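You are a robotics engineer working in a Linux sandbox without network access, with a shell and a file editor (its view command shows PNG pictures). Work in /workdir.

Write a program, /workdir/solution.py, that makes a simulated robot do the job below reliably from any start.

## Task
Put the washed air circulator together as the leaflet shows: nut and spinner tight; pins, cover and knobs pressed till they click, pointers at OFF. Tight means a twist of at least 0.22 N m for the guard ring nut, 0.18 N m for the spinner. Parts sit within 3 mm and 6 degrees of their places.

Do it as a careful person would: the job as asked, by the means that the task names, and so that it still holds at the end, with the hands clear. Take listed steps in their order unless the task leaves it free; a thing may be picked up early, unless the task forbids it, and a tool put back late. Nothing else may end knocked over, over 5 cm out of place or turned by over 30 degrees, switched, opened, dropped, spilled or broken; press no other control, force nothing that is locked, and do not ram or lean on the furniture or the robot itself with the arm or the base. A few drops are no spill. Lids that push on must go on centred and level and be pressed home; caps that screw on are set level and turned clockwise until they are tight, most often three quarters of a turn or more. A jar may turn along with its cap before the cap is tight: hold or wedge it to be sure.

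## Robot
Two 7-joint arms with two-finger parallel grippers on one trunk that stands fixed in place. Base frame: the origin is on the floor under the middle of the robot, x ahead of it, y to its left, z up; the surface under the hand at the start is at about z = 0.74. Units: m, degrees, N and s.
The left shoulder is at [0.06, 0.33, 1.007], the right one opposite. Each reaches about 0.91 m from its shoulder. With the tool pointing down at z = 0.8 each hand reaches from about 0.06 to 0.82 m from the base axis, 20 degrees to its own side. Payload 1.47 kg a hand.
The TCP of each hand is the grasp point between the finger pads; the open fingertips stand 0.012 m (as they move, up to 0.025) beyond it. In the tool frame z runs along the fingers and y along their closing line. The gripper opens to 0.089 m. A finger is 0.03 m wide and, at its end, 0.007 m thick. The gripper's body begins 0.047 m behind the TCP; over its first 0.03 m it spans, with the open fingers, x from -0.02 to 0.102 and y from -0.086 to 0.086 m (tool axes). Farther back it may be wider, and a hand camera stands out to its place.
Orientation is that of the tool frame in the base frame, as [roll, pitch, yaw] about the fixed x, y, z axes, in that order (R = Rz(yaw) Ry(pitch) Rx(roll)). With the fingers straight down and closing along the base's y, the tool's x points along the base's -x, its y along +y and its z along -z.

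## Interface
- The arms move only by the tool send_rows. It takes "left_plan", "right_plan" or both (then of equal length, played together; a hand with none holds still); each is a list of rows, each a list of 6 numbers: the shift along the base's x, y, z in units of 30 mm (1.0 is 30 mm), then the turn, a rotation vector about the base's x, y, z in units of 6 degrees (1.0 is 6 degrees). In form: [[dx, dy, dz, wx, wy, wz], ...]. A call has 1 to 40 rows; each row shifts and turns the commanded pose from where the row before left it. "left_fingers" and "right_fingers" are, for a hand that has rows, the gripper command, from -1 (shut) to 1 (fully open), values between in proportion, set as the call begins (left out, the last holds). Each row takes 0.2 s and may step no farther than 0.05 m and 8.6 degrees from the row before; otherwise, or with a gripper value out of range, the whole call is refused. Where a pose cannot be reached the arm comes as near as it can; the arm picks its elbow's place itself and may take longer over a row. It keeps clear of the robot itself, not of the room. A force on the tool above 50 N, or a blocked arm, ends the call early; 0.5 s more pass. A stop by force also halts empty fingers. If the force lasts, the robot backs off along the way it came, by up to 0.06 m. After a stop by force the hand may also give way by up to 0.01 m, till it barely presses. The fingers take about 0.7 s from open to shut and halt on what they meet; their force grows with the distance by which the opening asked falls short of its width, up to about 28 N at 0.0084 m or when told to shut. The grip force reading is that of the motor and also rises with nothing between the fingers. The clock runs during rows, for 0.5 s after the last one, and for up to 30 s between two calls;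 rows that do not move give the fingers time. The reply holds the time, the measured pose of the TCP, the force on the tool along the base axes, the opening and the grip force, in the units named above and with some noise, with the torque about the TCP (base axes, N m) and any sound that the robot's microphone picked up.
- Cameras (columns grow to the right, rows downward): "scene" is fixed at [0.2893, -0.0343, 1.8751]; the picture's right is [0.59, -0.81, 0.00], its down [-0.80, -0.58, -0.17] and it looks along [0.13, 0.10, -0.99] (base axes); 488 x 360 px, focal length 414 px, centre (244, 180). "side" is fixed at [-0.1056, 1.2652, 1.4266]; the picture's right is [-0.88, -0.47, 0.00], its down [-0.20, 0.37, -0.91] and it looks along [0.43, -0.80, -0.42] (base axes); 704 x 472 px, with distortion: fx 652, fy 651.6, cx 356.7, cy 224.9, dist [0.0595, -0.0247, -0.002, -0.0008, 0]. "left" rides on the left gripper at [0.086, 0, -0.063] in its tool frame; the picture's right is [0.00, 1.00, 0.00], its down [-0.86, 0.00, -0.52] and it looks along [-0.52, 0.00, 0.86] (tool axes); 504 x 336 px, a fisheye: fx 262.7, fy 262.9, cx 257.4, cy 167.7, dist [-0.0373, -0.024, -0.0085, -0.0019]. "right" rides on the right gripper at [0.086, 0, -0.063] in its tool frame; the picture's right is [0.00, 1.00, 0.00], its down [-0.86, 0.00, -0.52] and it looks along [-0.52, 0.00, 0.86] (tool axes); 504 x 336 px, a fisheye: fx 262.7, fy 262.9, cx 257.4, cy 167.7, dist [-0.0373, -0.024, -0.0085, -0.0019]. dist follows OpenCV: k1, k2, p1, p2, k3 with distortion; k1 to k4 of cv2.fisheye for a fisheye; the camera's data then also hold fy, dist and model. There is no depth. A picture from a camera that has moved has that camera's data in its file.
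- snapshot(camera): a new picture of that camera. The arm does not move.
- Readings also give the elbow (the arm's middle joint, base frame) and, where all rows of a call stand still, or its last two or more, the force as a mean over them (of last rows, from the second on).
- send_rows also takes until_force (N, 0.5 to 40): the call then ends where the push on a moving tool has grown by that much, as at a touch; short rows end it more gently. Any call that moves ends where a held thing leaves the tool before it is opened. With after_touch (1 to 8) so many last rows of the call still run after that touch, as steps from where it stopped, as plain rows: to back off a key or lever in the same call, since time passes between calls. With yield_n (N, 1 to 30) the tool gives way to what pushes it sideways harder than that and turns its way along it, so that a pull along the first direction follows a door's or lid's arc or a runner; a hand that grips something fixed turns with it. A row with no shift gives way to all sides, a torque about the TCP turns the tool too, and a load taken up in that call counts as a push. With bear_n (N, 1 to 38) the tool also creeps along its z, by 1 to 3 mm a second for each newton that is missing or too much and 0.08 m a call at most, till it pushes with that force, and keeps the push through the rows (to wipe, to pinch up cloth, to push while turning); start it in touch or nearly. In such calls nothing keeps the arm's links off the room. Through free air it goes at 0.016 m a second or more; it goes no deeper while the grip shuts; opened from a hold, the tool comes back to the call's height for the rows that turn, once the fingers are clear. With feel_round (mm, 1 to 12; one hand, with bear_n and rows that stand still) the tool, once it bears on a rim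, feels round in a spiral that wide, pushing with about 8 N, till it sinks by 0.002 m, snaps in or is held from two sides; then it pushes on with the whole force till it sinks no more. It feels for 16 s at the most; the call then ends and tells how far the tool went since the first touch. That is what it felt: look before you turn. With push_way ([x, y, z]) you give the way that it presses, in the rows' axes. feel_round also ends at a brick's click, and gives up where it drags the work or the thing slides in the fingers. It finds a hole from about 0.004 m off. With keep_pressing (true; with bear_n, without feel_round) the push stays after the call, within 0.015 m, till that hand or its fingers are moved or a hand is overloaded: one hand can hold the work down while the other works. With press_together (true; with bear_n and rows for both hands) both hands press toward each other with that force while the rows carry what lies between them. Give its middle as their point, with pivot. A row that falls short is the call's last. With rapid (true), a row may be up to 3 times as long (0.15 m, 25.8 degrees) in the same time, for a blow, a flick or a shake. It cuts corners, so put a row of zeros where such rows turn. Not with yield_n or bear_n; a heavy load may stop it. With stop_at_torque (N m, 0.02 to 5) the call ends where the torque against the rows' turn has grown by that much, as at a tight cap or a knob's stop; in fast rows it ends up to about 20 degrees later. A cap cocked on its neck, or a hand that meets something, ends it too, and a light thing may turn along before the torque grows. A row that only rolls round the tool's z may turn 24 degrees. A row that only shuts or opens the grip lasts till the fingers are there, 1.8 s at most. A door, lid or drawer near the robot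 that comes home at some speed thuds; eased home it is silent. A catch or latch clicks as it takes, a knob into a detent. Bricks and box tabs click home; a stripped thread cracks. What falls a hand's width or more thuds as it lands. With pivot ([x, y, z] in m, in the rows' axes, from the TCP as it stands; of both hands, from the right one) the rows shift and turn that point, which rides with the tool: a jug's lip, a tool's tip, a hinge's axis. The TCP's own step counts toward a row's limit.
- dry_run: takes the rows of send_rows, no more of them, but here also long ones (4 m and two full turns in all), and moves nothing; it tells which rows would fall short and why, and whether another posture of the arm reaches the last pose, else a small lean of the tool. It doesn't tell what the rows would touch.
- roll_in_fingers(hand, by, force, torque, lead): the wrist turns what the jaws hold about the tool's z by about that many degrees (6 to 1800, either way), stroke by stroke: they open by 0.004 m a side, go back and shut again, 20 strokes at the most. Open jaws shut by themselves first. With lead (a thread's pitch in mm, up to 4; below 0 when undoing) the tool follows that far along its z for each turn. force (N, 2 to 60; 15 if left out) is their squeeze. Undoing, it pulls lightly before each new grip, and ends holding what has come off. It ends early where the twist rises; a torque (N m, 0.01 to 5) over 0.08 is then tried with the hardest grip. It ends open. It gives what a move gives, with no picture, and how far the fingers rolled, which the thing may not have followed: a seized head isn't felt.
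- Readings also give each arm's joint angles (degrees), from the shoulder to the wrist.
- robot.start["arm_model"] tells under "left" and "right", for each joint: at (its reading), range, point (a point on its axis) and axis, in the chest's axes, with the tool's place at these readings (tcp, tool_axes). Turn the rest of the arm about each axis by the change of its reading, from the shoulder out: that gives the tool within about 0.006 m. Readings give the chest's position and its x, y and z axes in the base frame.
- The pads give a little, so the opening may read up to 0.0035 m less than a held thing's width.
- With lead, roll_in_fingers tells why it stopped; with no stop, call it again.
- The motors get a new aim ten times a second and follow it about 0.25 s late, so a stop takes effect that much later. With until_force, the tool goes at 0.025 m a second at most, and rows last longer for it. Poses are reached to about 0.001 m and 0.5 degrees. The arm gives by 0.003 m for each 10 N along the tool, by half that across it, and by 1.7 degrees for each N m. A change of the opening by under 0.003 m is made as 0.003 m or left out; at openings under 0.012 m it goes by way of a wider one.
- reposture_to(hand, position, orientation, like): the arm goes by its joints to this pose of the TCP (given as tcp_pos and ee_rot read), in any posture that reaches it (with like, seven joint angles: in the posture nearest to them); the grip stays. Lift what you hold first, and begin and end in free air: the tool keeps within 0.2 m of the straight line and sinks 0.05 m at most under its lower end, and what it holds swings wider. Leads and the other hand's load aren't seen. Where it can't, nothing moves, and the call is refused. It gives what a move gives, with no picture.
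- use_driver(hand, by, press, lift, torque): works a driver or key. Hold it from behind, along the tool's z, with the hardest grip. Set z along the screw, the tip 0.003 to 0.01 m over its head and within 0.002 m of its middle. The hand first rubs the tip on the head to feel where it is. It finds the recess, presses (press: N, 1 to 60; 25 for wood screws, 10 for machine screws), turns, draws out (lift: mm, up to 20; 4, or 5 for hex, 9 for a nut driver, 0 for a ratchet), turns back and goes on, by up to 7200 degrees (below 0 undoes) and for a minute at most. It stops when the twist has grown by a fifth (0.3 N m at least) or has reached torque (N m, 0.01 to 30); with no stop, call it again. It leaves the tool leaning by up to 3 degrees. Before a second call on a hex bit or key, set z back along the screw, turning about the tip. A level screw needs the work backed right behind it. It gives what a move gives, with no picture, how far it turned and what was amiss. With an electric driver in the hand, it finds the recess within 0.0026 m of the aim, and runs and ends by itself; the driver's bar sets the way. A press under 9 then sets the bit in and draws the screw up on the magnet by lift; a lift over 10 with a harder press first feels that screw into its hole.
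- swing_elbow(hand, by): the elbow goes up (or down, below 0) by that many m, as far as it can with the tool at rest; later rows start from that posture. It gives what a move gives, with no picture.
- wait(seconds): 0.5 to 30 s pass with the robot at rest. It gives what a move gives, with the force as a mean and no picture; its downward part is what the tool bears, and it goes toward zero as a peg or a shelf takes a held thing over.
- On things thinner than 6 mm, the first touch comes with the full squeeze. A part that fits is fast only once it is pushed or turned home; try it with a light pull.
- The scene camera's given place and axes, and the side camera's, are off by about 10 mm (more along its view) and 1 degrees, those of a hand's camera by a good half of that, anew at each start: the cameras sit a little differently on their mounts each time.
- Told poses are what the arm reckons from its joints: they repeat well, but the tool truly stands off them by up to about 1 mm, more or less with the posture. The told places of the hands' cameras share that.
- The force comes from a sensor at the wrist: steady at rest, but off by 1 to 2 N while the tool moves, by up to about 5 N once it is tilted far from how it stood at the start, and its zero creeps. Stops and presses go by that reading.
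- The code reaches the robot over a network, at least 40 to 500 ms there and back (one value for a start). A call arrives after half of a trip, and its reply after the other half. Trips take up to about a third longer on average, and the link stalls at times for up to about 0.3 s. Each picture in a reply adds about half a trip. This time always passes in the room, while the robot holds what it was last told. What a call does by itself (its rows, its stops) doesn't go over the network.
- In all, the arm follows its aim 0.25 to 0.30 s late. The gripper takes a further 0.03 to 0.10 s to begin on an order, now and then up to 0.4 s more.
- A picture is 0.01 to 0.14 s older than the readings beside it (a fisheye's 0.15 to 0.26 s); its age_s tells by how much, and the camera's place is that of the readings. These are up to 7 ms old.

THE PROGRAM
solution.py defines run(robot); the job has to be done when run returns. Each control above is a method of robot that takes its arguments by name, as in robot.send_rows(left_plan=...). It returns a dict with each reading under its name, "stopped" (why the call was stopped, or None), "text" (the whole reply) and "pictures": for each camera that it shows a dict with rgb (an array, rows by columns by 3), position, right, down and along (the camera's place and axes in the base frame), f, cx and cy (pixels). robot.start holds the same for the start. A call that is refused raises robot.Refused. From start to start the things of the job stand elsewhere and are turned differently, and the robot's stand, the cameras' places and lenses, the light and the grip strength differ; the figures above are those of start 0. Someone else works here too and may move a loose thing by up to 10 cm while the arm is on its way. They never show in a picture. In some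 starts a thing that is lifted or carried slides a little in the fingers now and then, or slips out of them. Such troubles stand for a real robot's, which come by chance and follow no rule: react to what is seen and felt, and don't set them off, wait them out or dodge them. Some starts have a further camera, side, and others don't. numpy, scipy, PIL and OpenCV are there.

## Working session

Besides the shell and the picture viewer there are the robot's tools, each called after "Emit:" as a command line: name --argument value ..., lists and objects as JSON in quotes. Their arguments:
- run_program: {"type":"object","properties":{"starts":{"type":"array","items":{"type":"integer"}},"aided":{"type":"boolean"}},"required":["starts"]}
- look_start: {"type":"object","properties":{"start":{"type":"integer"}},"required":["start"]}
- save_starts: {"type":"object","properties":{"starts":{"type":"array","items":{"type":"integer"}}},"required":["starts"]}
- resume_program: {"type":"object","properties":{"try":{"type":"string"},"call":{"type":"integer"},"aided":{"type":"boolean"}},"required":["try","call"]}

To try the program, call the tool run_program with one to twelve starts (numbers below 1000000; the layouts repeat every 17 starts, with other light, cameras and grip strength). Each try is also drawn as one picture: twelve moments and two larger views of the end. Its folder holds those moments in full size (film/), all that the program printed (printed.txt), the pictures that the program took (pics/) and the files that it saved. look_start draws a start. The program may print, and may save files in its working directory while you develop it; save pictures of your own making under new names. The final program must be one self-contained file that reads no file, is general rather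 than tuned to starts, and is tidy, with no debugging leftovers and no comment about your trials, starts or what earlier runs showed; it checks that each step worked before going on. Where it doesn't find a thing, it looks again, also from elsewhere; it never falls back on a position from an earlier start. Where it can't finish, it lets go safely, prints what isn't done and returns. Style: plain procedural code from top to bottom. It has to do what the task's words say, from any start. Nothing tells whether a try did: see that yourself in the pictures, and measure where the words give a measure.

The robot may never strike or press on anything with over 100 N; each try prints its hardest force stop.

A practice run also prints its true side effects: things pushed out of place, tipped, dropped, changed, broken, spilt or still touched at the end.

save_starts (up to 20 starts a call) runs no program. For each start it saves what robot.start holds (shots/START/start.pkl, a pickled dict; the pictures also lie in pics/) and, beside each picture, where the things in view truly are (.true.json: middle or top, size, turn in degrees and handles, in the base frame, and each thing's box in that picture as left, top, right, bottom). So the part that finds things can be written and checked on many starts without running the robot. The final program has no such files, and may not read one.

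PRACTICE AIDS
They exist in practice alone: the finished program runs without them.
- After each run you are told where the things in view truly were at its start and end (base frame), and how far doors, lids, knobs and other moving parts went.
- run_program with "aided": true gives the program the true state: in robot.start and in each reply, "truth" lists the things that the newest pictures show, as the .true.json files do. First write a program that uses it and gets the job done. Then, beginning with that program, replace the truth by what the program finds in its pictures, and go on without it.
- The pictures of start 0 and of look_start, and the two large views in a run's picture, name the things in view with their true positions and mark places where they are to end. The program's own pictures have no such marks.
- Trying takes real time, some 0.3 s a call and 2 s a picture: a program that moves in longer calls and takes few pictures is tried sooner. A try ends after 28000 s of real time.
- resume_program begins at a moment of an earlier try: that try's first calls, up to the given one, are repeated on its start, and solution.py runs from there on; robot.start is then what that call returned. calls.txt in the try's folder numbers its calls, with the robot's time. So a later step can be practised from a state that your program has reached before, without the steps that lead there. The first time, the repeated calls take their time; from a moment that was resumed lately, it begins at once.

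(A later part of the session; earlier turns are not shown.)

```bash
cd /workdir && cat src/i_handle.py src/d_move.py
```

```text
# ---------------------------------------------------------------- choosing how to take a part

# A part's width in the jaws, their gap on the way down, and how high over its foot their tips end.
GRIPS = {'knob': (0.0268, 0.040, 0.005), 'nut': (0.049, 0.062, 0.002), 'spinner': (0.029, 0.042, 0.004),
         'impeller': (0.038, 0.050, 0.0165), 'cover': (0.042, 0.055, 0.0085), 'pin': (0.014, 0.022, 0.017),
         'rear guard': (0.0075, 0.022, 0.032), 'front guard': (0.0412, 0.056, 0.044)}
DICE = np.random.default_rng(0)


def tips_at(point, side, lean, width, offset):
    """The tool frame with the lowest edge of the fingertips at the point's height, and their `offset` along x over it."""
    frame = tool_frame([0, 0, 0, side, lean])
    tips = apply(frame, [(x, 0, fingertip(width)) for x in (offset, -0.015, 0.015)])
    return upright(*(point - np.r_[tips[0, :2], tips[1:, 2].min()])) @ frame


def upright_grips(shape):
    """Tool frames, in a standing part's frame, that take it from above; a knob between its ridges, where it does not roll."""
    width, _, low = GRIPS[shape]
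    if shape == 'rear guard':
        return np.array([tips_at(0.086 * toward(at) + low * UP, at + turn, 0, width, 0)
                         for at in (135, 120, 150, 105, 225, 240, 210, 255) for turn in (-90, 90)])
    ways = [(low, lean, max(-lean / 2000, -0.012)) for lean in (0, 8, 16, 24, 32, 40)]
    if shape == 'pin':
        ways = [(low - 0.001, lean, min(-0.012, -lean / 3200)) for lean in range(0, 41, 8)]
        ways += [(low - lean / 2200, lean, 0.011) for lean in (0, 8, 16)]
    sides = range(15, 360, 30) if shape == 'knob' else range(0, 360, 15)
    return np.array([tips_at(height * UP, side, lean, width, offset) for side in sides for height, lean, offset in ways])


def crowding(frames, width, gap, skip, step=0.005):
    """How closely the hand comes to things as it shuts in each tool frame; from 1 on it is too close."""
    points = np.vstack([hand_points(gap, step), finger_points(width, step)])
    return np.maximum(0.005 - clearance(apply(frames, points), skip, True).min(-1), 0) / 0.005


def burden(*costs):
    return sum(np.where(cost > 1, 5 * cost, cost ** 2) for cost in costs)


def whim(count=None):
    """Chance costs that grow with the setbacks, so that a grip that failed is not tried over and over."""
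    return DICE.uniform(-0.15, 0.15, count) * min(link['setbacks'], 3)


def choose(name, grips, seats, hands=HANDS):
    """The cost, hand, grip and seat that are easiest both where the part lies and where it goes."""
    best, (width, gap, _) = (40, None, None, None), GRIPS[kind(name)]
    crowded = crowding(where[name] @ grips, width, gap, [name])
    leans = abs(tool_pose(where[name] @ grips)[:, 4])
    for hand in hands:
        costs = burden(strain(hand, where[name] @ grips), crowded) + leans / 60 + whim(len(grips))
        for number in np.argsort(costs, kind='stable'):
            if costs[number] >= best[0]:
                break
            ends = costs[number] + burden(strain(hand, seats @ grips[number]))
            hopeful = np.argsort(ends, kind='stable')[:8]
            if ends[hopeful[0]] < best[0]:
                totals = ends[hopeful] + burden(crowding(seats[hopeful] @ grips[number], width, gap, [name]))
                if totals.min() < best[0]:
                    best = totals.min(), hand, grips[number], seats[hopeful[totals.argmin()]]
    return best


def all_round(seat):
    return np.array([seat @ upright(yaw=yaw) for yaw in range(0, 360, 15)])


# ---------------------------------------------------------------- working by touch

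STIFFNESS = 2500


def settle(hand, frame):
    """Brings the tool to a frame in free air and takes the force there as its zero."""
    aim[hand], link['idle'] = tool(hand), reading(hand, 'wrist_force')
    if glide(hand, frame, step=0.01, turn=4, rest=2, until_force=6) or length(push(hand)) > 4:
        raise Setback(f'the {hand} hand met something')
    link['idle'] = reading(hand, 'wrist_force')


def push(hand):
    return reading(hand, 'wrist_force') - link['idle']


def bear_down(hand, goal, limit=3.5, step=0.002, steer=0.6):
    """Steps the tool down to a frame, giving way sideways, until it bears with the limit or something clicks.

    While it is free, each step takes out the share `steer` of its sideways error. Returns how far above the frame it is.
    """
    for _ in range(60):
        off, force = (tool(hand) - goal)[:3, 3], push(hand)
        if off[2] < 0.0004 or force[2] > limit or link['clicked']:
            break
        touching = length(force) > 1.5
        sideways = force[:2] / STIFFNESS if touching else -steer * off[:2]
        down = min(step, (limit + 2.5 - force[2]) / STIFFNESS if touching else off[2])
        if follow(hand, [upright(*sideways, -down) @ aim[hand]] * 2):
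            raise Setback(f'the {hand} hand was stopped: {link["reply"]["stopped"]}')
    return (tool(hand) - goal)[2, 3]


def sweep(hand, frame, step=0.02):
    """Moves the tool straight to a frame through free air."""
    if glide(hand, frame, step) and link['reply']['stopped']:
        raise Setback(f'the {hand} hand was stopped: {link["reply"]["stopped"]}')


def lift(hand, height):
    sweep(hand, raised(aim[hand], height), 0.006)


def load(hand):
    """The frame of the part in the hand."""
    return tool(hand) @ held[hand][1]


def holds(hand):
    return hand in held and reading(hand, 'opening') > 0.35 * GRIPS[kind(held[hand][0])][0]


def regard(hand, resting=False):
    """Looks how the part sits in the fingers: where it rests it can only have been shifted, later it can slide down."""
    name, frame, view = held[hand][0], load(hand), snap(hand)
    about = frame @ upright(yaw=heading((inverse(frame) @ tool(hand))[:3, 1]) - 90)
    about[:3, 3] = apply(tool(hand), 0.02 * UP)
    play = (0.004, 0.002, 0, 0, 0, 0) if resting else (0, 0.0015, 0.01, 0, 0, 0)
    if resting and not stands(frame):
        play = (0, 0.002, 0.004, 0.2, 0, 0)
    if 'guard' in name:
        play = (0.004, 0.002, 0.004, 0.03, 0.03, 0.05)
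    guesses = [raised(frame, -slide) @ upright(yaw=yaw) for slide in ([0] if resting else [0, 0.004, 0.008])
               for yaw in ([0, 5, -5, 10, -10] if name == 'front guard' else [0])]
    frame, share = max((fit(kind(name).replace('knob', 'pointer'), guess, [view], play, (7, 4, 3, 2), about) for guess in guesses),
                       key=lambda found: found[1])
    if not holds(hand):
        raise Setback(f'the {kind(name)} has left the fingers')
    sight = (frame - eye(view))[:3, 3]
    slid = (load(hand) - frame)[2, 3] * length(sight[:2]) / length(sight) > 0.0005
    if share > 0.25 and (resting or slid or 'guard' in name):
        held[hand] = name, inverse(tool(hand)) @ frame


def grasp(hand, name, frame, width, slack=0.003, step=0.004):
    """Lets the open fingers down round a part, to a tool frame, and shuts them."""
    settle(hand, raised(frame, 0.022))
    if bear_down(hand, frame, 3, step) > slack:
        raise Setback(f'the fingers met something beside the {kind(name)}')
    if abs(fingers(hand, 0) - width) > 0.003:
        raise Setback(f'the fingers did not close on the {kind(name)}')
    held[hand] = name, inverse(tool(hand)) @ where[name]


def confirm(name, view):
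    """Checks in a close view that a loose part is still where it was seen, and notes its exact place."""
    frame, share = refit(name, where[name], [view], (10, 6, 4, 3, 2))
    if kind(name) == 'knob':
        frame, share = read_pointer(frame if share > 0.45 else where[name], view)
    if share < 0.28 or length((frame - where[name])[:3, 3]) > 0.008:
        raise Setback(f'the {kind(name)} is not where it was')
    where[name] = frame


def pick(hand, name, grip):
    width, gap, _ = GRIPS[kind(name)]
    call_on(hand)
    fingers(hand, gap)
    travel(hand, raised(where[name] @ grip, 0.045))
    confirm(name, snap(hand))
    grasp(hand, name, where[name] @ grip, width)
    regard(hand, resting=True)
    lift(hand, 0.03)


def caught(hand):
    """Whether the held part, eased off what it rests on, is stopped both ways sideways, as in a hole."""
    middle, places = raised(tool(hand), 0.001), []
    for way in (-1, 1, 0):
        follow(hand, [middle @ upright(y=0.002 * way)] * 3)
        places.append(tool(hand)[:3, 3])
    return length(places[0] - places[1]) < 0.002


# Where to try, one after the other, till a part finds its hole.
PROBES = [upright(*radius * toward(angle)) for radius, count in ((0, 1), (0.0012, 6), (0.0024, 12))
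          for angle in np.arange(count) * 360 / count + radius * 25000]


def probe(hand, seat, limit):
    """Eases the held part off what it rests on, moves it over a seat and lets it down. Returns how far it sank."""
    goal, level = raised(seat, -0.002) @ inverse(held[hand][1]), tool(hand)[2, 3]
    for frame in (aim[hand], goal):
        if glide(hand, raised(frame, level + 0.001 - frame[2, 3]), rest=1):
            raise Setback(f'the {hand} hand was stopped: {link["reply"]["stopped"]}')
    bear_down(hand, goal, limit, 0.0025)
    return level - tool(hand)[2, 3]


def insert(hand, seat, depth, slack=0.002):
    """Lets the held part down onto a seat that it enters by `depth`, trying round about if it catches."""
    name = held[hand][0]
    travel(hand, raised(seat, depth + 0.012) @ inverse(held[hand][1]))
    regard(hand)
    settle(hand, raised(seat, depth + 0.003) @ inverse(held[hand][1]))
    for number, shift in enumerate(PROBES):
        dropped = probe(hand, shift @ seat, 3.5) > 0.7 * depth and number > 0
        if (load(hand) - seat)[2, 3] > slack and (number == 0 or 'guard' in name):
            regard(hand)
        proud = (load(hand) - seat)[2, 3]
        if proud <= slack:
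            return
        if proud < 0.009 and 'guard' not in name and (dropped or (number % 6 == 0 and caught(hand))):
            bear_down(hand, raised(tool(hand), -0.003))
            held[hand] = name, inverse(tool(hand)) @ raised(load(hand), (seat - load(hand))[2, 3])
            return
    raise Setback(f'the {kind(name)} did not go into its place')


def let_go(hand, place=None):
    """Takes the load off the part, notes its place, opens the fingers a little and draws them up."""
    name = held[hand][0]
    follow(hand, [upright(*(tool(hand) - aim[hand])[:3, 3]) @ aim[hand]] * 2)
    where[name] = load(hand) if place is None else place
    del held[hand]
    fingers(hand, reading(hand, 'opening') + 0.008)
    lift(hand, 0.03)


def push_home(hand, spot):
    """Pushes ever harder with the spot of the tool that touches, keeping it in place and then rocking it, until something clicks."""
    place = apply(tool(hand), spot)
    for shift in PROBES[:1] * 12 + PROBES[1:7] * 2:
        back = apply(shift, place) - apply(tool(hand), spot) + push(hand) / STIFFNESS
        down = np.clip((29 - push(hand)[2]) / STIFFNESS, -0.003, 0.003)
        if follow(hand, [upright(*back[:2], -down) @ aim[hand]] * 2) or link['clicked']:
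            return
    follow(hand, [aim[hand]] * 15, bear_n=38, push_way=[0, 0, -1])


def press(name):
    """Looks that a part sits on its place and presses straight down on it with the shut fingertips until it clicks."""
    top = BULK[kind(name)][0][1] * UP
    ways = [(0, 0), (0, 0.011), (0, -0.011)] + [(lean, -0.0145) for lean in (8, 16, 24, 32, 40)]
    options = np.array([tips_at(apply(where[name], top), side, lean, 0, offset) for lean, offset in ways for side in range(0, 360, 15)])
    crowded = burden(crowding(options, 0, 0, [name])) + abs(tool_pose(options)[:, 4]) / 40
    costs = np.array([burden(strain(hand, options)) + crowded for hand in HANDS])
    hand, frame = HANDS[costs.min(1).argmin()], options[costs.min(0).argmin()]
    call_on(hand)
    seen, share = fit(name, where[name], [look(hand, apply(where[name], top), 0.16, 0, 36)])
    if share < 0.3:
        forget(name)
        raise Setback(f'the {kind(name)} is not on its place')
    frame = upright(*(seen - where[name])[:3, 3]) @ frame
    fingers(hand, 0)
    travel(hand, raised(frame, 0.02))
    settle(hand, raised(frame, 0.008))
    start = aim[hand]
    if bear_down(hand, raised(frame, -0.01), steer=0) > 0.001 and not link['clicked']:
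        push_home(hand, apply(inverse(frame), apply(seen, top)))
    glide(hand, raised(start, 0.015), step=0.008)
    if not link['clicked']:
        raise Setback(f'the {kind(name)} did not click')


def screwed(frame, point, pitch, first, last, step):
    """Tool frames that follow a thread clockwise about an upright axis through the point, from one angle to another."""
    angles = np.linspace(first, last, int(abs(last - first) / step) + 2)
    return [upright(*point, -angle) @ upright(*-point) @ raised(frame, -pitch * angle / 360) for angle in angles]


def wrench(hand, point, pitch, torque, idle):
    """Turns on in small steps and tells whether the twist has come to lie well over the torque."""
    twists = []
    while len(twists) < 20 and (len(twists) < 3 or max(twists[-2:]) > 0.08):
        follow(hand, screwed(aim[hand], point, pitch, 0, 1.2, 2)[1:] * 2)
        twists.append(reading(hand, 'torque')[2] - idle)
        if twists[-1] > 1.85 * torque or sum(twist > 1.3 * torque for twist in twists) > 3:
            return True
    return False


def tighten(name, pitch, low, torque):
    """Turns a part down its six turns of thread, stroke by stroke and the last one slowly, until it is tight."""
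    hand, (width, gap, _) = 'left', GRIPS[name]
    locate(hand)
    point = on_body(z=low)[:3, 3]
    for lean, swing in ((0, 264), (5, 140), (8, 120), (12, 100), (16, 90), (22, 80)):
        start = tips_at(point, bearing(hand, point) + swing / 2, lean, width, -0.0005 * lean)
        if strain(hand, np.array(screwed(start, point, pitch, 0, swing, 10))).max() < 0.95:
            break
    step = 8 if lean else 12
    fingers(hand, gap)
    travel(hand, raised(start, 0.03))
    settle(hand, raised(start, 0.02))
    if bear_down(hand, start, 4, 0.004) > 0.002:
        raise Setback(f'the fingers met something beside the {name}')
    while turns[name] < 3600:
        idle = reading(hand, 'torque')[2]
        if abs(fingers(hand, 0) - width) > 0.003:
            if not turns[name]:
                forget(name)
            raise Setback(f'the fingers did not close on the {name}')
        quick = np.clip(2040 - turns[name], 0, swing)
        stroke = screwed(start, point, pitch, 0, quick, step)[1:] + screwed(start, point, pitch, quick, swing, 2.5)[1:]
        tight = follow(hand, stroke, stop_at_torque=0.12) and wrench(hand, point, pitch, torque, idle)
        fingers(hand, gap)
        done = (tool_pose(start)[3] - tool_pose(tool(hand))[3] + 20) % 360 - 20
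        turns[name] += done
        if tight and turns[name] < 1500:
            raise Setback(f'the {name} binds before it is down')
        if tight:
            return lift(hand, 0.03)
        follow(hand, screwed(start, point, pitch, done, 0, step) + [start])
    del turns[name]
    raise Setback(f'the {name} does not get tight')


# ---------------------------------------------------------------- moving

def note(reply):
    link['reply'] = reply
    link['clicked'] = link.get('clicked') or 'snap' in str(reply.get('heard'))
    if not reply.get('stopped'):
        free.update({hand: (tool(hand), reading(hand, 'joint angles')) for hand in HANDS})
    return reply


def reading(hand, what):
    return np.array(link['reply'][f'{hand}_{what}'], float)


def tool(hand):
    """The measured tool frame."""
    turn = Rotation.from_euler('xyz', reading(hand, 'ee_rot'), degrees=True).as_rotvec()
    return nudge(np.r_[reading(hand, 'tcp_pos'), turn])


def follow(hand, frames, **options):
    """Sends the hand through the frames, a row each unless they are far apart. Returns why it was stopped, if it was."""
    rows = []
    for last, frame in zip([aim[hand], *frames], frames):
        turn = Rotation.from_matrix(frame[:3, :3] @ last[:3, :3].T).as_rotvec(degrees=True)
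        count = int(length((frame - last)[:3, 3]) / 0.045) + 1
        rows += [(np.r_[(frame - last)[:3, 3] / 0.03, turn / 6] / count).tolist()] * count
    for first in range(0, len(rows), 40):
        reply = note(link['robot'].send_rows(**{hand + '_plan': rows[first:first + 40]}, **options))
        if reply['stopped'] or any('out of reach' in key for key in reply):
            aim[hand] = tool(hand)
            return reply['stopped'] or 'out of reach'
    aim[hand] = frames[-1]
    return None


def glide(hand, goal, step=0.02, turn=6, rest=0, **options):
    """Moves the tool to a frame in a straight line."""
    start = aim[hand]
    shift = (goal - start)[:3, 3]
    rotation = Rotation.from_matrix(goal[:3, :3] @ start[:3, :3].T).as_rotvec()
    count = int(max(length(shift) / step, np.degrees(length(rotation)) / turn)) + 1
    frames = []
    for share in np.arange(1, count + 1) / count:
        frames.append(nudge(np.r_[start[:3, 3] + share * shift, share * rotation]))
        frames[-1][:3, :3] = frames[-1][:3, :3] @ start[:3, :3]
    return follow(hand, frames + [goal] * rest, **options)


def fingers(hand, opening):
    follow(hand, [aim[hand]], **{hand + '_fingers': float(np.clip(2 * opening / WIDE - 1, -1, 1))})
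    return float(reading(hand, 'opening'))


def route(hand, start, goal, height):
    """Three legs of poses from start to goal: up, round the shoulder at no less than the height, and down."""
    ends = np.array([start, goal])
    bearings = bearing(hand, ends)
    ends[:, 3] = wrap(ends[:, 3] - bearings)
    ends[:, 0], ends[:, 1] = length((ends[:, :3] - shoulder(hand))[:, :2]), bearings
    corners = ends[[0, 0, 1, 1]]
    corners[1:3, 2] = np.maximum(corners[1:3, 2], height)
    legs = []
    for a, b in zip(corners, corners[1:]):
        out, swing, rise, turn, lean = b - a
        count = max(length([out, np.radians(swing) * max(a[0], b[0]), rise]) / 0.025, np.hypot(turn + swing, lean) / 6.5)
        leg = np.linspace(a, b, int(count) + 2)[1:]
        leg[:, 3] += leg[:, 1]
        leg[:, :2] = (shoulder(hand) + leg[:, :1] * toward(leg[:, 1]))[:, :2]
        legs.append(within_reach(hand, leg))
    return legs


def reposture(hand, frame, joints, halvings=0):
    """Takes the tool to a frame by the arm's joints. A way that tips the load too far to be allowed is gone in stages."""
    angles = Rotation.from_matrix(frame[:3, :3]).as_euler('xyz', degrees=True)
    try:
        note(link['robot'].reposture_to(hand=hand, position=frame[:3, 3].tolist(), orientation=angles.tolist(), like=joints.tolist()))
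    except link['robot'].Refused:
        if not halvings:
            raise
        middle = (reading(hand, 'joint angles') + joints) / 2
        return reposture(hand, reckon(hand, middle[None])[0], middle, halvings - 1) or reposture(hand, frame, joints, halvings - 1)
    aim[hand] = tool(hand)
    return link['reply']['stopped']


def short_cut(hand, frame, least):
    """Whether the joints can run straight to a tool frame, with that much room round the hand and the arm off the wall."""
    now, then = reading(hand, 'joint angles'), posture(hand, frame)[1]
    joints = np.linspace(now, then, int(abs(then - now).max() / 5) + 3)
    gaps, frames = wall_gaps(hand, joints).min(0), reckon(hand, joints)
    return (gaps.min() > min(gaps[0], gaps[-1], 0) - 0.002 and frames[:, 2, 3].min() > frames[[0, -1], 2, 3].min() - 0.04
            and room(hand, frames).min() > least)


def swing_over(hand, frames, least):
    """Takes the tool along frames by the joints, as the elbow wanders off in rows. Returns why it was stopped, if it was."""
    stop = None
    while len(frames) and not stop:
        count, start = next((count for count in range(len(frames), 1, -1) if short_cut(hand, frames[count - 1], least)), 1), aim[hand]
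        try:
            stop = reposture(hand, frames[count - 1], posture(hand, frames[count - 1])[1], 2 * (count > 1 and hand in held))
        except link['robot'].Refused:
            stop = follow(hand, frames[:count]) if aim[hand] is start else glide(hand, frames[count - 1])
        frames = frames[count:]
    return stop


def climb(hand, frames, least):
    """Takes the tool straight up or down along frames: in rows, but by the joints where the wrist would flip over."""
    if lock(hand, frames, posture(hand, frames)[1]).max() > 0.6:
        return swing_over(hand, frames, least) or follow(hand, frames[[-1, -1]])
    return follow(hand, [*frames, frames[-1]])


def travel(hand, goal):
    """Takes the hand and its load to a tool frame, about as low as clears everything on the way."""
    start, end = tool_pose(aim[hand]), tool_pose(goal)
    stretch = length((end - start)[:3]) / 0.05 + abs(wrap(end[3] - start[3])) / 30 + abs(end[4] - start[4]) / 10
    least = max(min(0.025, *(room(hand, np.array([aim[hand], goal])) - 0.002)), 0.02 * min(stretch, 1))
    for height in np.arange(min(start[2], end[2]), 1.12, 0.01):
        up, across, down = (tool_frame(leg) for leg in route(hand, start, end, height))
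        if room(hand, across).min() >= least + 0.008 * (stretch > 1):
            break
    if stretch > 1 or abs(reading(hand, 'joint angles')[2]) > 20:
        stop = height > start[2] and climb(hand, up, least - 0.004) and link['reply']['stopped']
        stop = stop or swing_over(hand, across, least - 0.004) or climb(hand, down, least - 0.004)
    else:
        stop = follow(hand, [*up, up[-1], *across, across[-1], *down, down[-1]])
    if stop:
        raise Setback(f'the {hand} arm was stopped on its way: {stop}')


def park(hand):
    """Takes the hand up and out to its own side."""
    spot = tool_frame(PARKED[hand])
    if length((aim[hand] - spot)[:3, 3]) > 0.01:
        link['hand'] = hand
        travel(hand, spot)


def leave_wall():
    """Swings the right arm straight ahead, which takes its elbow off the wall from the first moment."""
    joints = reading('right', 'joint angles') * [0, 1, 0, 1, 0, 1, 0]
    reposture('right', reckon('right', joints[None])[0], joints)


def call_on(hand):
    """Makes room for a hand."""
    park(other(hand))
    link['hand'] = hand
```

```bash
cd /workdir && cat src/i_search.py src/j_pins.py src/j_turn.py src/a_base.py
```

```text
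# ---------------------------------------------------------------- finding a part, also one that has fallen

def put_back(hand):
    """Returns the held part to where it was taken."""
    back = where[held[hand][0]] @ inverse(held[hand][1])
    lift(hand, 0.02)
    travel(hand, raised(back, 0.03))
    settle(hand, raised(back, 0.015))
    bear_down(hand, raised(back, -0.004))
    let_go(hand)


def take_off(name, frame):
    """Takes a part that lies loose on the assembly back to where it came from.

    It may lean toward the shaft or away from it, so the fingers go deep and shut across that line.
    """
    rise, grips = BULK[name][0][1] / 2 * UP, raised(upright_grips(name), -0.004)
    foot = apply(frame, rise) - rise
    where[name] = upright(*foot, heading(foot - trips[name][1][:3, 3]))
    _, hand, grip, home = choose(name, grips[abs(grips[:, 0, 1]) < 0.1], all_round(trips[name][0]))
    if not hand:
        raise Setback(f'there is no way to take the {name} off the assembly')
    pick(hand, name, grip)
    where[name] = home
    put_back(hand)


def survey_assembly(name):
    """Looks whether a part that may have left the fingers has come down on its seat, or beside it."""
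    seat, (radius, top, *_) = trips[name][1], BULK[kind(name)][0]
    views = [look(link['hand'], apply(seat, top * UP), 0.15 + radius, turn, 36) for turn in (35, -35)]
    frame, share = refit(name, seat, views, (10, 6, 4, 3, 2))
    if share > 0.45 and ('guard' in name or length((frame - seat)[:3, 3]) < 0.0025):
        where[name] = frame
        fixed.add(name)
    elif name in ('nut', 'impeller', 'spinner', 'cover'):
        guesses = [seat] + [at_height(view, frame, seat[2, 3] + rise) for view in views
                            for frame, _ in spots(view, name, seat, 0.09)[:2] for rise in np.arange(-0.05, 0.035, 0.012)]
        frame, share = max((fit(name, guess, views, ASKEW, (10, 6, 4, 3, 2)) for guess in guesses), key=lambda found: found[1])
        on_top = length((frame - seat)[:2, 3]) < 0.09 and frame[2, 3] > on_body(z=0.09)[2, 3]
        if on_top and share > (0.68 if name == 'cover' else 0.6):
            take_off(name, frame)


def find(name):
    """Surveys the table until the part shows, unless it sits on the body."""
    if name in trips and name not in fixed:
        survey_assembly(name)
    if name in fixed:
        return
    hand = half(where[name]) if name in where else 'right'
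    for variant in range(6):
        survey(hand, variant // 2)
        if name in where:
            return
        hand = other(hand)
    raise Setback(f'the {kind(name)} is not to be seen')


# ---------------------------------------------------------------- the pins

PINS = [name for name in PARTS if kind(name) == 'pin']


def sockets():
    return [frame for name, frame in where.items() if kind(name) == 'socket']


def pin_hand(name):
    return 'left' if where[name][1, 3] > 0.15 else 'right'


def pin_from(name, views):
    """How a pin lies or stands where its head was seen, and the share of its edges that agree."""
    head = apply(where[name], HEAD)
    guesses = [lying(upright(*head[:2], floor(head), yaw)) for yaw in range(0, 360, 30)]
    guesses += [raised(frame, 0.003) for frame in sockets() if length((frame[:3, 3] - head)[:2]) < 0.02]
    fits = [max((refit(name, guess, views, (8, 5, 3, 2)) for guess in guesses), key=lambda found: found[1])]
    frame = fits[0][0]
    if not stands(frame) and clearance(apply(frame, np.outer([0, 0.004, 0.008], UP)), PINS).min() < 0.002:
        fits += [refit(name, lying(bed(frame), tilt), views, (8, 5, 3, 2)) for tilt in (8, 14, 20, 26)]
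    return max(fits, key=lambda found: found[1])


def study_pins(name):
    """Looks closely at a pin, and at the sockets and other pins that lie near it."""
    hand = pin_hand(name)
    call_on(hand)
    point = apply(where[name], HEAD)
    views = [look(hand, point, 0.17, turn, lean) for turn, lean in ((55, 0), (-55, 0), (0, 30))]
    for socket in [thing for thing in where if kind(thing) == 'socket' and length(where[thing][:3, 3] - point) < 0.1]:
        frame, share = fit('socket', where[socket], views, SLIDE, (5, 3, 2))
        if share > 0.5:
            where[socket] = frame
    for near in [pin for pin in PINS if pin in set(where) - fixed and length(apply(where[pin], HEAD) - point) < 0.07]:
        frame, share = pin_from(near, views)
        if share > 0.4:
            where[near] = frame
        elif near == name:
            del where[name]
            raise Setback('the pin is not where it was')


def bed(frame):
    """The upright frame on the floor under a lying pin's head, with the stem along its -x."""
    head = apply(frame, HEAD)
    return upright(*head[:2], floor(head), heading(frame[:3, 2]))


def slanted_grips():
    """Tool frames, in a lying pin's frame, that take its head from so far behind that it can be turned upright."""
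    grips = [tips_at(np.array([0.002, 0, 0.0015]), 180, lean, 0.014, -0.015) for lean in (57, 62, 52)]
    return inverse(lying(np.eye(4))) @ np.array(grips)


# Ways to pinch a lying pin: across its head, end to end, and by the head's two faces above the stem. Each has the hand's turn
# from the pin's axis, the width, the two spots to be pressed, how far askew the hand may be, how far the fingertips may go
# past the spots, and the cost of a poor hold.
PINCHES = [(turn + flip, width, np.array(spots), skew, depths, risk) for turn, width, spots, skew, depths, risk in (
    (0, 0.014, [(0, -0.007, 0.02), (0, 0.007, 0.02)], 25, (0.0015, 0.008), 0),
    (90, 0.027, [(0, 0, 0), (0, 0, 0.027)], 42, (0.0015, 0.008), 0),
    (90, 0.014, [(-0.006, 0, 0.013), (-0.006, 0, 0.027)], 25, (0.002, 0.003), 0.8)) for flip in (0, 180)]


def pin_grips(settings, hand, name, turn, width, spots):
    """Costs, tool frames and gaps of grips on a lying pin; in a narrow place only a corner of the pads gets round it.

    The settings are the hand's skew and lean, how far the spots lie in from the pads' tips and off their middle,
    and how far along the head it is taken.
    """
    pin, (skew, lean, deep, offset, along) = where[name], settings
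    spots = apply(pin, spots + np.outer(along * (turn % 180 == 0), UP)[:, None])
    frames = tool_frame(np.c_[spots.mean(1), heading(pin[:3, 2]) + turn + skew, lean])
    corners = [(0, side * radius, z) for side in (-1, 1) for radius, z in ((0.003, 0.027 - width), (0.007, 0.013), (0.007, 0.027))]
    across = apply(inverse(frames) @ pin, corners)[..., 1]
    frames[:, :3, 3] = apply(frames, np.c_[-offset, (across.max(1) + across.min(1)) / 2, deep - fingertip(width)][:, None])[:, 0]
    gaps, on_pad, shut = np.ptp(across, axis=1) + 0.004, apply(inverse(frames), spots), finger_points(width, 0.003)
    points = apply(frames, shut + np.sign(shut * [0, 1, 0]) * (gaps - width)[:, None, None] / 2)
    margins = [np.minimum(0.015 - abs(on_pad[..., 0]), fingertip(width) - on_pad[..., 2]).min(1),
               clearance(np.hstack([points, apply(frames, shut)]), fixed | {name}).min(1),
               3 * (points[..., 2].min(1) - bed(pin)[2, 3]),
               clearance(apply(frames, hand_points(width, 0.03)[len(finger_points(width, 0.03)):]), [name], True).min(1)]
    costs = (np.maximum(1 - np.array(margins) / 0.0045, 0) ** 2).sum(0) + 0.7 * np.clip(1 - margins[1] / 0.001, 0, 1)
    return costs + 0.3 * burden(strain(hand, frames)) + abs(skew) / 100 + abs(lean) / 300, frames, gaps


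def any_grip(hand, name):
    """The tool frame, width, gap and depth that get round a lying pin best, and how far the fingers swivel it as they shut."""
    options = []
    for *pinch, skew, depths, risk in PINCHES[:6 if where[name][2, 2] > -0.05 else 4]:
        bounds = [(-skew, skew), (-30, 56), depths, (-0.0135, 0.0135), (-0.005, 0.005)]
        best = differential_evolution(lambda settings: pin_grips(settings, hand, name, *pinch)[0], bounds, maxiter=25, popsize=20,
                                      seed=DICE, polish=False, updating='deferred', vectorized=True)
        costs, frames, gaps = pin_grips(best.x[:, None], hand, name, *pinch)
        options.append((costs[0] + risk + whim(), frames[0], pinch[1], gaps[0], best.x[2], best.x[0] * (pinch[0] % 180 == 0)))
    return min(options, key=lambda option: option[0])[1:]


def lay_out(name):
    """Takes a lying pin from wherever it is and lays it in the open, with its stem pointing away from the right arm."""
    hand = pin_hand(name)
    frame, width, gap, depth, swivel = any_grip(hand, name)
    grip, slanted = inverse(lying(bed(where[name]) @ upright(yaw=swivel))) @ frame, slanted_grips()[0]
    points = [apply(where['tray 1'], (x, y, 0.004)) for x in (-0.03, 0.02, 0.07) for y in (-0.07, 0, 0.07)]
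    turns_off = np.array([0, 15, -15, 30, -30, 60, -60, 90, -90, 135, -135, 180])
    spots = np.array([lying(upright(*point, bearing('right', point) + 180 + turn)) for point in points for turn in turns_off])
    costs = 3 * burden(strain(hand, spots @ grip), crowding(spots @ grip, width, width + 0.02, [name]))
    costs += np.minimum(burden(strain('right', spots @ slanted), crowding(spots @ slanted, 0.014, 0.04, [name])), 5)
    costs += np.tile(abs(turns_off), len(points)) / 36
    hopeful = np.argsort(costs)[:25]
    ways = [tool_frame(route(hand, tool_pose(frame), tool_pose(spot @ grip), 0.83)[1]) for spot in spots[hopeful]]
    spot = spots[hopeful[np.argmin(costs[hopeful] + [burden(strain(hand, way).max()) for way in ways])]]
    call_on(hand)
    fingers(hand, gap)
    travel(hand, raised(frame, 0.04))
    grasp(hand, name, frame, width, max(depth, 0.002), 0.002)
    if glide(hand, raised(aim[hand], 0.005), step=0.002, rest=2) or push(hand)[2] < -1.2:
        glide(hand, frame, step=0.002)
        let_go(hand)
        raise Setback('the pin does not come free')
    lift(hand, 0.025)
    travel(hand, raised(spot @ grip, 0.025))
    settle(hand, raised(spot @ grip, 0.012))
    bear_down(hand, raised(spot @ grip, 0.002), 2)
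    let_go(hand, spot)


def line_up(hand):
    """Turns a hand that points away from its arm into the arm's plane, so that the wrist can bend through straight without rolling."""
    pose = tool_pose(raised(aim[hand], 0.03))
    roll, bend = reading(hand, 'joint angles')[4:6]
    if bend < 0 and abs(roll) > 15:
        travel(hand, tool_frame([*pose[:3], bearing(hand, pose), pose[4]]))


def stand_up(name):
    """Stands a lying pin in the first free socket that is handy."""
    taken = [frame[:3, 3] for pin, frame in where.items() if pin in PINS and stands(frame)]
    empty = [all_round(raised(frame, 0.010)) for frame in sockets() if all(length(frame[:3, 3] - point) > 0.015 for point in taken)]
    for _ in range(3):
        cost, hand, grip, seat = min((choose(name, slanted_grips(), seats, ['right']) for seats in empty), key=lambda way: max(way[0], 2.5))
        if cost < 3.2 and where[name][2, 2] > -0.05:
            pick(hand, name, grip)
            line_up(hand)
            insert(hand, seat, 0.006, 0.0025)
            return let_go(hand, raised(seat, -0.007))
        lay_out(name)
        study_pins(name)
    raise Setback('the pin does not come to lie in the open')


def next_pin(name):
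    """Gives the name to the handiest loose pin: one that stands, else the one with most room round it."""
    ring = 0.02 * toward(np.arange(0, 360, 30.0))
    best = max((pin for pin in PINS if pin in where and pin not in fixed),
               key=lambda pin: stands(where[pin]) + np.minimum(clearance(apply(where[pin], HEAD) + ring, [pin]), 0.01).mean())
    where[best], where[name] = where[name], where[best]


# ---------------------------------------------------------------- an impeller that has fallen on its face

def upside_down(name):
    """Whether the blades, seen from above, sweep the wrong way round. Turns the impeller's frame to one of them."""
    hand, angles = half(where[name]), np.arange(0, 360, 3.0)
    call_on(hand)
    view = look(hand, apply(where[name], 0.013 * UP), 0.22, 0, 31)
    confirm(name, view)
    rings = apply(where[name], np.multiply.outer([0.04, 0.068], toward(angles)) + 0.013 * UP)
    inner, outer = shade(view, rings, CYAN) @ np.exp(5j * np.radians(angles))
    where[name] = where[name] @ upright(yaw=np.angle(inner, deg=True) / 5)
    return np.angle(outer / inner, deg=True) < -30


def pass_over(name, giver, grip):
    """Takes the hub with the pads' corners between the blades and holds it out for the other hand, which gets it by its top."""
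    taker, (width, gap, _), way = other(giver), GRIPS[name], SIDE[giver]
    by_foot = np.array([tips_at(0.018 * UP, side, 45, width, -0.015) for side in range(-10, 350, 36)])
    frames = where[name] @ by_foot
    pick(giver, name, by_foot[np.argmin(burden(strain(giver, frames), crowding(frames, width, gap, [name])) + whim(len(frames)))])
    travel(giver, tool_frame([0.55, 0.15 * way, 1.05, 60 * way, -60]))
    frames = all_round(load(giver) @ nudge([0, 0, 0.026, np.pi, 0, 0])) @ grip
    frame = frames[frames[:, 2, 0].argmax()]
    fingers(taker, gap)
    travel(taker, frame @ upright(z=-0.1))
    sweep(taker, frame @ upright(z=-0.03))
    glide(taker, frame, step=0.005, rest=2, until_force=3)
    taken = abs(fingers(taker, 0) - width) < 0.003
    empty = giver if taken else taker
    if taken:
        del held[giver]
        held[taker] = name, inverse(tool(taker)) @ frame @ inverse(grip)
    fingers(empty, gap)
    sweep(empty, aim[empty] @ upright(z=-0.04))
    sweep(taker, frame @ upright(z=-0.1))
    call_on(other(empty))
    if not taken:
        raise Setback('the impeller did not pass from hand to hand')


def fit_turned_over(name, seat, depth):
    giver, grips = half(where[name]), upright_grips(name)
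    taker, frames = other(giver), where['body'] @ seat @ grips
    grip = grips[np.argmin(burden(strain(taker, frames), crowding(frames, *GRIPS[name][:2], [name])) + tool_pose(frames)[:, 4] / 60)]
    locate(taker)
    pass_over(name, giver, grip)
    where[name] = where['body'] @ seat
    travel(taker, raised(where[name], depth + 0.012) @ grip)
    regard(taker, resting=True)
    insert(taker, where[name], depth)
    fixed.add(name)
    let_go(taker, where[name])


"""Assembles the air circulator in the order of its leaflet.

Units are m, degrees and N. A part's frame has its origin under its axis and z up as
it is fitted. A tool pose is (x, y, z, side, lean): `side` is the compass direction of
the hand's camera, `lean` swings the fingers from straight down toward that side.
"""
import cv2
import numpy as np
from scipy.optimize import differential_evolution, least_squares
from scipy.spatial.transform import Rotation

HANDS = ('left', 'right')
SIDE = {'left': 1, 'right': -1}
TABLE = 0.740
FLOORS = {'body': 0.766, 'tray': 0.744}
WIDE = 0.0888
UP = np.array([0.0, 0.0, 1.0])

# Places on the body, on a guard and on the tray that has the pins' sockets.
AXIS, PEG = (0, 0), (-0.0315, 0)
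STEMS = [(-0.105, 0.045), (-0.105, -0.045)]
LUGS = [(-0.098, 0), (0.049, -0.0849), (0.049, 0.0849)]
SOCKETS = [(-0.12, -0.02), (-0.12, -0.065), (-0.12, -0.11)]

link = {}       # the robot, its last readings, the hand at work, the bench's frame, and the step's setbacks and click
aim = {}        # hand -> commanded tool frame
free = {}       # hand -> tool frame and joint angles after the last move that was not stopped
mount = {}      # hand -> shift and turn of its camera from where it is said to be
held = {}       # hand -> (name, frame of the part in the tool frame)
where = {}      # name -> frame of a thing as last seen
trips = {}      # name -> frames from and to which a part was last carried
fixed = set()   # the body and the parts that sit on it
turns = {}      # name -> degrees by which a threaded part has been turned on


class Setback(Exception):
    """A step did not work and has to be begun again."""


# ---------------------------------------------------------------- frames

def upright(x=0.0, y=0.0, z=0.0, yaw=0.0):
    c, s = np.cos(np.radians(yaw)), np.sin(np.radians(yaw))
    return np.array([[c, -s, 0, x], [s, c, 0, y], [0, 0, 1, z], [0, 0, 0, 1.0]])


def nudge(step):
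    """The frame for a shift (m) and a rotation vector (rad)."""
    frame = np.eye(4)
    frame[:3, :3], frame[:3, 3] = Rotation.from_rotvec(step[3:]).as_matrix(), step[:3]
    return frame


def tool_frame(pose):
    pose = np.asarray(pose, float)
    side, lean = np.radians(pose[..., 3]), np.radians(pose[..., 4])
    c, s, cl, sl, zero = np.cos(side), np.sin(side), np.cos(lean), np.sin(lean), 0 * side
    rows = [[c * cl, s, c * sl, pose[..., 0]], [s * cl, -c, s * sl, pose[..., 1]],
            [sl, zero, -cl, pose[..., 2]], [zero, zero, zero, zero + 1]]
    return np.moveaxis(np.array(rows), (0, 1), (-2, -1))


def tool_pose(frame):
    side = np.degrees(np.arctan2(frame[..., 0, 1], -frame[..., 1, 1]))
    lean = np.degrees(np.arctan2(frame[..., 2, 0], -frame[..., 2, 2]))
    return np.concatenate([frame[..., :3, 3], side[..., None], lean[..., None]], -1)


def apply(frame, points):
    return np.asarray(points, float) @ np.swapaxes(frame[..., :3, :3], -1, -2) + (
        frame[:3, 3] if frame.ndim == 2 else frame[..., None, :3, 3])


def inverse(frame):
    return np.linalg.inv(frame)


def raised(frame, height):
    return upright(z=height) @ frame


def wrap(angle):
    return (angle + 180) % 360 - 180


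def heading(vector):
    return np.degrees(np.arctan2(vector[..., 1], vector[..., 0]))


def toward(angle):
    angle = np.radians(angle)
    return np.stack([np.cos(angle), np.sin(angle), 0 * angle], -1)


def length(vector):
    return np.linalg.norm(vector, axis=-1)


def dot(first, second):
    return (first * second).sum(-1)


def kind(name):
    return name.rstrip(' 0123456789')


def forget(name):
    where.pop(name, None)
    turns.pop(name, None)
    fixed.discard(name)
```

```bash
cd /workdir && cat src/h_survey.py; cat dev/mk.sh dev/knobs_only.py; cat dev/tail.py | head -80; ls -d */ | head -20; ls tries 2>/dev/null | tail -5
```

```text
# ---------------------------------------------------------------- looking the table over

PARTS = ['rear guard', 'front guard', 'impeller', 'cover', 'spinner', 'knob 1', 'knob 2', 'nut', 'pin 1', 'pin 2', 'pin 3']
HEAD = 0.020 * UP


def on_body(x=0.0, y=0.0, z=0.0):
    return where['body'] @ upright(x, y, z)


def on_bench(x=0.0, y=0.0, z=0.0):
    return link['bench'] @ upright(x, y, z)


def half(frame):
    """The hand on whose half of the table a frame lies."""
    return HANDS[int(apply(inverse(link['bench']), frame[:3, 3])[1] < 0)]


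def best_spot(shape, views, around, reach, play):
    """Where on the table a large thing fits best in any of the views, and the share of its edges that agree."""
    fits = [fit(shape, frame, [view], play, (14, 9, 6, 4, 3, 2)) + (score,)
            for view in views for frame, score in spots(view, shape, around, reach, 0.005)[:8]]
    frame, share, _ = max(fits, key=lambda found: found[1] + found[2], default=(around, 0, 0))
    return upright(*frame[:2, 3], TABLE, heading(frame[:3, 0])), share


def find_body():
    """Finds the body from where the hands stand, or else from a few other places."""
    views = [view_of(hand, link['robot'].start['pictures'][hand]) for hand in HANDS]
    for place in ((0.5, 0.15), (0.6, 0.3), (0.42, 0.25), (0.62, 0.15), None):
        frame, share = best_spot('body', views, upright(0.6, 0.05, TABLE), 0.32, LOOSE)
        if share > 0.65:
            where['body'] = link['bench'] = frame
            return
        if place:
            frame = tool_frame([*place, 1.08, 0, 20])
            reposture('left', frame, posture('left', frame)[1])
            views = [snap('left')]
    raise Setback('the body is not to be seen')


def calibrate(hand):
    """Looks at the body from all round, to learn where it stands and how the hand's camera is mounted."""
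    call_on(hand)
    point = on_body(-0.03, 0, 0.06)[:3, 3]
    way = np.sign(reading(hand, 'joint angles')[6]) * SIDE[hand] or 1
    views = [look(hand, point, 0.23, way * turn, lean) for turn, lean in ((125, -5), (65, 25), (0, 45), (0, 10), (-65, 25), (-125, -5))]
    frame = best_spot('body', views[3:4], where['body'], 0.12, LOOSE)[0]
    frame, share = fit('body', frame, views, FLAT, (20, 14, 9, 6, 4, 3, 2, 2), calibrate=True)
    if share < 0.5:
        mount[hand] = np.zeros(6)
        raise Setback(f'the {hand} camera does not agree with the shape of the body')
    where['body'] = frame
    if length((frame - link['bench'])[:3, 3]) < 0.03:
        link['bench'] = frame


def lying(frame, tilt=0):
    """The frame of a pin whose head lies at the origin of an upright frame, with its stem along -x and raised by the tilt."""
    return frame @ nudge([0.007, 0, 0, 0, np.radians(90 + tilt), 0]) @ upright(-0.007, 0, -0.027)


def stands(frame):
    return frame[2, 2] > 0.8


def hidden(view, shape, frame):
    """Whether a part at this frame would be inside or behind a known thing, the leaflet or the wall."""
    middle = apply(frame, BULK[shape][0][1] * 0.75 * UP)
    way = eye(view)[:3, 3] - middle
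    line = middle + np.arange(0, 0.3, 0.006)[:, None] * way / length(way)
    skip = [name for name in where if kind(name) in ('tray', 'socket')]
    return clearance(np.vstack([line, np.r_[middle[:2], floor(middle) + 0.002]]), skip).min() < 0.001


def refit(name, frame, views, windows=(6, 4, 3, 2)):
    """Fits a thing that rests on a floor."""
    if 'guard' in name:
        return max((fit(name, frame @ upright(yaw=yaw), views, FLAT, windows) for yaw in (0, 4, -4, 8, -8, 12, -12)), key=lambda found: found[1])
    if stands(frame):
        return fit(name, frame, views, SLIDE, windows)
    return fit(name, frame, views, (0.01, 0.01, 0, 0, 0, 0.3), windows, upright(*apply(frame, HEAD)))


def read_pointer(frame, view):
    """A knob's frame from its white pointer, and the share of the pointer's edges that agree."""
    return fit('pointer', turned(view, 'knob', frame), [view], (0.004, 0.004, 0, 0, 0, 0.3), (5, 3, 2, 2))


def at_height(view, frame, height):
    """The frame, moved along the line of sight to a height."""
    ray = frame[:3, 3] - eye(view)[:3, 3]
    return upright(*(ray * (height - frame[2, 3]) / ray[2])) @ frame


def grounded(view, frame):
    """The frame, moved along the line of sight onto the first floor that it meets."""
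    for height in (*FLOORS.values(), TABLE):
        moved = at_height(view, frame, height)
        if floor(moved[:3, 3]) >= height:
            return moved


def sightings(shape, views, around):
    """Where loose things of a shape show in the views, the surest first."""
    found = []
    for view in views:
        spotted = [grounded(view, frame) for frame, score in spots(view, shape, around, 0.265)
                   if score > 0.45 and apply(inverse(link['bench']), frame[:3, 3])[0] > -0.22]
        for frame in [turned(view, shape, frame) for frame in spotted[:40] if not hidden(view, shape, frame)][:6]:
            found.append(refit(shape, lying(frame) if shape == 'pin' else frame, [view]) + (view,))
        if shape == 'pin':
            found += [refit(shape, raised(frame, 0.003), [view], (2, 2)) + (view,) for name, frame in where.items() if kind(name) == 'socket']
    return sorted((sighting for sighting in found if sighting[1] > 0.45), key=lambda sighting: -sighting[1])


def survey(hand, variant=0):
    """Looks over the hand's half of the table and notes where the loose parts lie."""
    call_on(hand)
    side, turn = SIDE[hand], (0, 35, -35)[variant % 3]
    points = [on_bench(-0.07, side * y, 0.01)[:3, 3] for y in ((0.30,) if hand == 'left' and not variant + link['setbacks'] else (0.17, 0.36))]
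    views = [look(hand, point, 0.30, turn, 25) for point in points]
    around, tray = on_bench(-0.02, side * 0.25), f'tray {HANDS.index(hand)}'
    frame, share = best_spot('tray', views, around, 0.12, FLAT)
    if share > 0.4:
        where[tray] = fit('tray', frame, views, FLAT, (3, 2))[0]
        for number, at in enumerate(SOCKETS if hand == 'right' else []):
            where[f'socket {number}'] = where[tray] @ upright(*at, 0.004)
    for name in set(PARTS) - fixed:
        if name in where and half(where[name]) == hand:
            del where[name]
    for shape in dict.fromkeys(map(kind, PARTS)):
        names = [name for name in PARTS if kind(name) == shape and name not in where]
        for frame, _, view in sightings(shape, views, raised(around, 0.004)) if names else []:
            if names and not hidden(view, shape, frame):
                where[names.pop(0)] = frame


def take_stock(hand):
    """The first survey of a half of the table, from another side after each setback."""
    survey(hand, link['setbacks'])
    if hand == 'right' and 'tray 1' not in where:
        raise Setback('the tray with the sockets is not to be seen')


def two_views(hand, height):
    """Pictures of the assembly from two sides."""
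    call_on(hand)
    point = on_body(-0.01, 0, height)[:3, 3]
    way = np.sign(reading(hand, 'joint angles')[6]) * -SIDE[hand] or 1
    return [look(hand, point, 0.22, way * turn, 45) for turn in (45, -45)]


def locate(hand):
    """Learns anew where the assembly stands, as this arm and its camera reckon it."""
    name = next(name for name in ('front guard', 'rear guard', 'body') if name in fixed)
    views, old = two_views(hand, 0.06 if name == 'body' else 0.13), where[name]
    places = [old] + [frame for frame, _ in spots(views[0], name, old, 0.11, 0.005)[:2]]
    frame, share, enough = old, 0, 0.55 - 0.07 * sum(kind(part) == 'pin' for part in fixed) - 0.04 * min(link['setbacks'], 2)
    for guess in [place @ upright(yaw=yaw) for place in places for yaw in (0, -6, 6, -12, 12, -18, -24)]:
        if share < 0.55:
            found = fit(name.replace('rear guard', 'rim'), guess, views, (0.02, 0.02, 0.002, 0, 0, 0.2), (12, 8, 5, 3, 2))
            frame, share = found if found[1] > share else (frame, share)
    if share < enough:
        raise Setback(f'the {name} is not where it was')
    change = raised(frame, (old - frame)[2, 3]) @ inverse(old)
    for part in fixed:
        where[part] = change @ where[part]


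cd /workdir; cat src/[a-z]_*.py dev/tail.py $@ > solution.py; python -c "import ast;ast.parse(open('solution.py').read())"

def fit_rear_guard(name):
    raise RuntimeError('stop')
dev_press=press
def press(name):
    print('fingertip press',name); dev_press(name)


# ======================= development log (not part of the program)
import pickle, functools, time, traceback
DEV = dict(log=open('log.txt', 'w'), snaps=[], depth=0, truth=[], calls=0)
np.set_printoptions(precision=1, suppress=True, linewidth=200)
DEV_NAMES={'fan body':'body','rear guard':'rear guard','fan impeller':'impeller','front guard':'front guard','guard ring nut':'nut','spinner':'spinner','centre cover':'cover','locking pin':'pin','control knob':'knob','guard tray':'tray','blade tray':'tray'}
def dlog(*a):
    print('%6.1f'%link['reply'].get('time_s',0) if 'reply' in link else '', '#%d'%DEV['calls'], ' '*DEV['depth'], *a, file=DEV['log']); DEV['log'].flush()
def dtruth(k,F):
    out=[]; k={'pointer':'knob','rim':'rear guard'}.get(k,k)
    for t in DEV['truth']:
        if DEV_NAMES.get(t['name'])!=k: continue
        c=np.array(t['centre'],float); h={'body':.161,'rear guard':.041,'front guard':.054,'knob':.0165,'nut':.014,'spinner':.018,'cover':.018,'impeller':.026,'pin':.027,'tray':.02}[k]
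        off={'body':0.025,'rear guard':-0.0043,'front guard':0.009,'impeller':-0.0033}.get(k,0)
        mine=apply(F,[-off,0,h/2]); out.append((length(mine-c),'err %s true %s yaw %s/%.0f tilt %s/%.0f'%((mine-c)*1000,t['centre'],t['yaw'],heading(F[:3,2]) if F[2,2]<0.7 else heading(F[:3,0])-90,t['tilt'],np.degrees(np.arccos(np.clip(F[2,2],-1,1))))))
    return min(out)[1] if out else ''
def dpose(F):
    p=tool_pose(F); return '(%.4f %.4f %.4f s%.0f l%.0f)'%tuple(p)
class DevRobot:
    def __init__(s,r): s.r=r; s.start=r.start; s.Refused=r.Refused
    def __getattr__(s,n):
        def f(**kw):
            DEV['calls']+=1
            try: r=getattr(s.r,n)(**kw)
            except s.Refused as e:
                DEV['calls']-=1; dlog('REFUSED',n,np.array(kw.get('position',0))*1000,np.array(kw.get('like',0)).round(),'from',reading(kw.get('hand','right'),'joint angles').round(),str(e)[:300]); raise
            if n=='snapshot':
                p=dict(r['pictures'][kw['camera']]); DEV['truth']=r.get('truth') or []
                p.update(read={k:v for k,v in link['reply'].items() if k not in('pictures','text','truth')},truth=r.get('truth'),hand=kw['camera'],mount={h:m.copy() for h,m in mount.items()},where=dict(where),held=dict(held),call=DEV['calls'],fixed=set(fixed),bench=link.get('bench'),turns=dict(turns))
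                p['rgb']=cv2.imencode('.jpg',p['rgb'],[cv2.IMWRITE_JPEG_QUALITY,97,cv2.IMWRITE_JPEG_SAMPLING_FACTOR,cv2.IMWRITE_JPEG_SAMPLING_FACTOR_444])[1]
                with open('snaps.pks','ab') as g: pickle.dump(p,g)
                return r
            h=kw.get('hand') or ('left' if 'left_plan' in kw else 'right'); old=link['reply']; link['reply']=r
            ex={k:v for k,v in r.items() if k not in('stopped','text','time_s','chest position','chest axes','truth','pictures','stops so far') and not k.startswith(('left','right','stopped in'))}
            opts={k:v for k,v in kw.items() if not k.endswith('_plan') and k not in('hand','position','orientation','like')}
            dlog('.',n[:4],h[0],len(kw.get(h+'_plan',[])),opts or '',dpose(tool(h)),'F',r.get(h+'_mean force',r[h+'_wrist_force']),'Tz',r[h+'_torque'][2],'o',r[h+'_opening'],'q3 %.0f q7 %.0f q5 %.0f q6 %.0f'%tuple(r[h+'_joint angles'][i] for i in(2,6,4,5)),'ey %.3f'%r[h+'_elbow'][1],(r['stopped'] or '')[:150],ex or '')
            link['reply']=old
            return r
        return f
def dwrap(n,after=None):
    f=globals().get(n)
    if f is None: return
    @functools.wraps(f)
    def g(*a,**k):
        quiet=n in('fit','refit','choose')
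        if not quiet: dlog('>',n,*[x for x in a if isinstance(x,(str,int,float))])
        DEV['depth']+=1
        try: r=f(*a,**k)
        except Exception as e: dlog('!',n,repr(e)); raise
        finally: DEV['depth']-=1
        if after: after(r,*a,**k)
        return r
    globals()[n]=g
def dfit(r,name,frame,views,*a,**k):
    if not DEV.get('mute'): dlog('fit',name,'moved',(r[0]-frame)[:3,3]*1000,'share %.2f'%r[1],dtruth(kind(name),r[0]))
def dmute(n):
    f=globals()[n]
    def g(*a,**k):
        DEV['mute']=True
        try: return f(*a,**k)
        finally: DEV['mute']=False
    globals()[n]=g
dmute("survey_assembly"); dmute('sightings'); dmute('best_spot'); dmute('study_pins')
dwrap('study_pins',lambda r,n: [dlog('  ',p,dtruth('pin',where[p])) for p in PINS if p in where and p not in fixed])
dwrap('any_grip',lambda r,*a: dlog('  grip',dpose(r[0]),r[1:],'crowd',crowding(r[0],r[1],r[2],[a[1]],0.003),'strain',strain(a[0],r[0])))
dwrap('fit',dfit)
dwrap('choose',lambda r,*a,**k: dlog('choose',a[0],'cost %.2f'%r[0],*([r[1],dpose(where[a[0]]@r[2]),dpose(r[3]@r[2])] if r[1] else [])))
dwrap('survey',lambda r,*a,**k: dlog('  seen',*['%s(%.0f,%.0f)'%(n,*(1000*apply(inverse(where['body']),where[n][:3,3])[:2])) for n in PARTS if n in where and n not in fixed]))
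dwrap('calibrate',lambda r,h: dlog('  mount',mount[h]*1000))
dwrap('regard',lambda r,h,**k: dlog('  in hand',held[h][1][:3,3]*1000,dtruth(kind(held[h][0]),load(h))))
for n in [n for n in list(globals()) if n.startswith('fit_')]+'survey_assembly take_off pass_over upside_down pick insert bring work_in caught let_go press tighten install find recover put_back stand_up lay_out locate grasp examine'.split(): dwrap(n)
dev_run=run
def run(robot):
    try: dev_run(DevRobot(robot))
    except Exception as e:
        dlog(traceback.format_exc()); print(repr(e))
dev_take_off=take_off
def take_off(name,frame):
    dlog('take_off',name,(frame-trips[name][1])[:3,3]*1000,dtruth(name,frame)); DEV['mute']=False
dev/
pics/
runs/
shots/
src/
src_old19/
src_old20/
src_old22/
src_old23/
start0/
```

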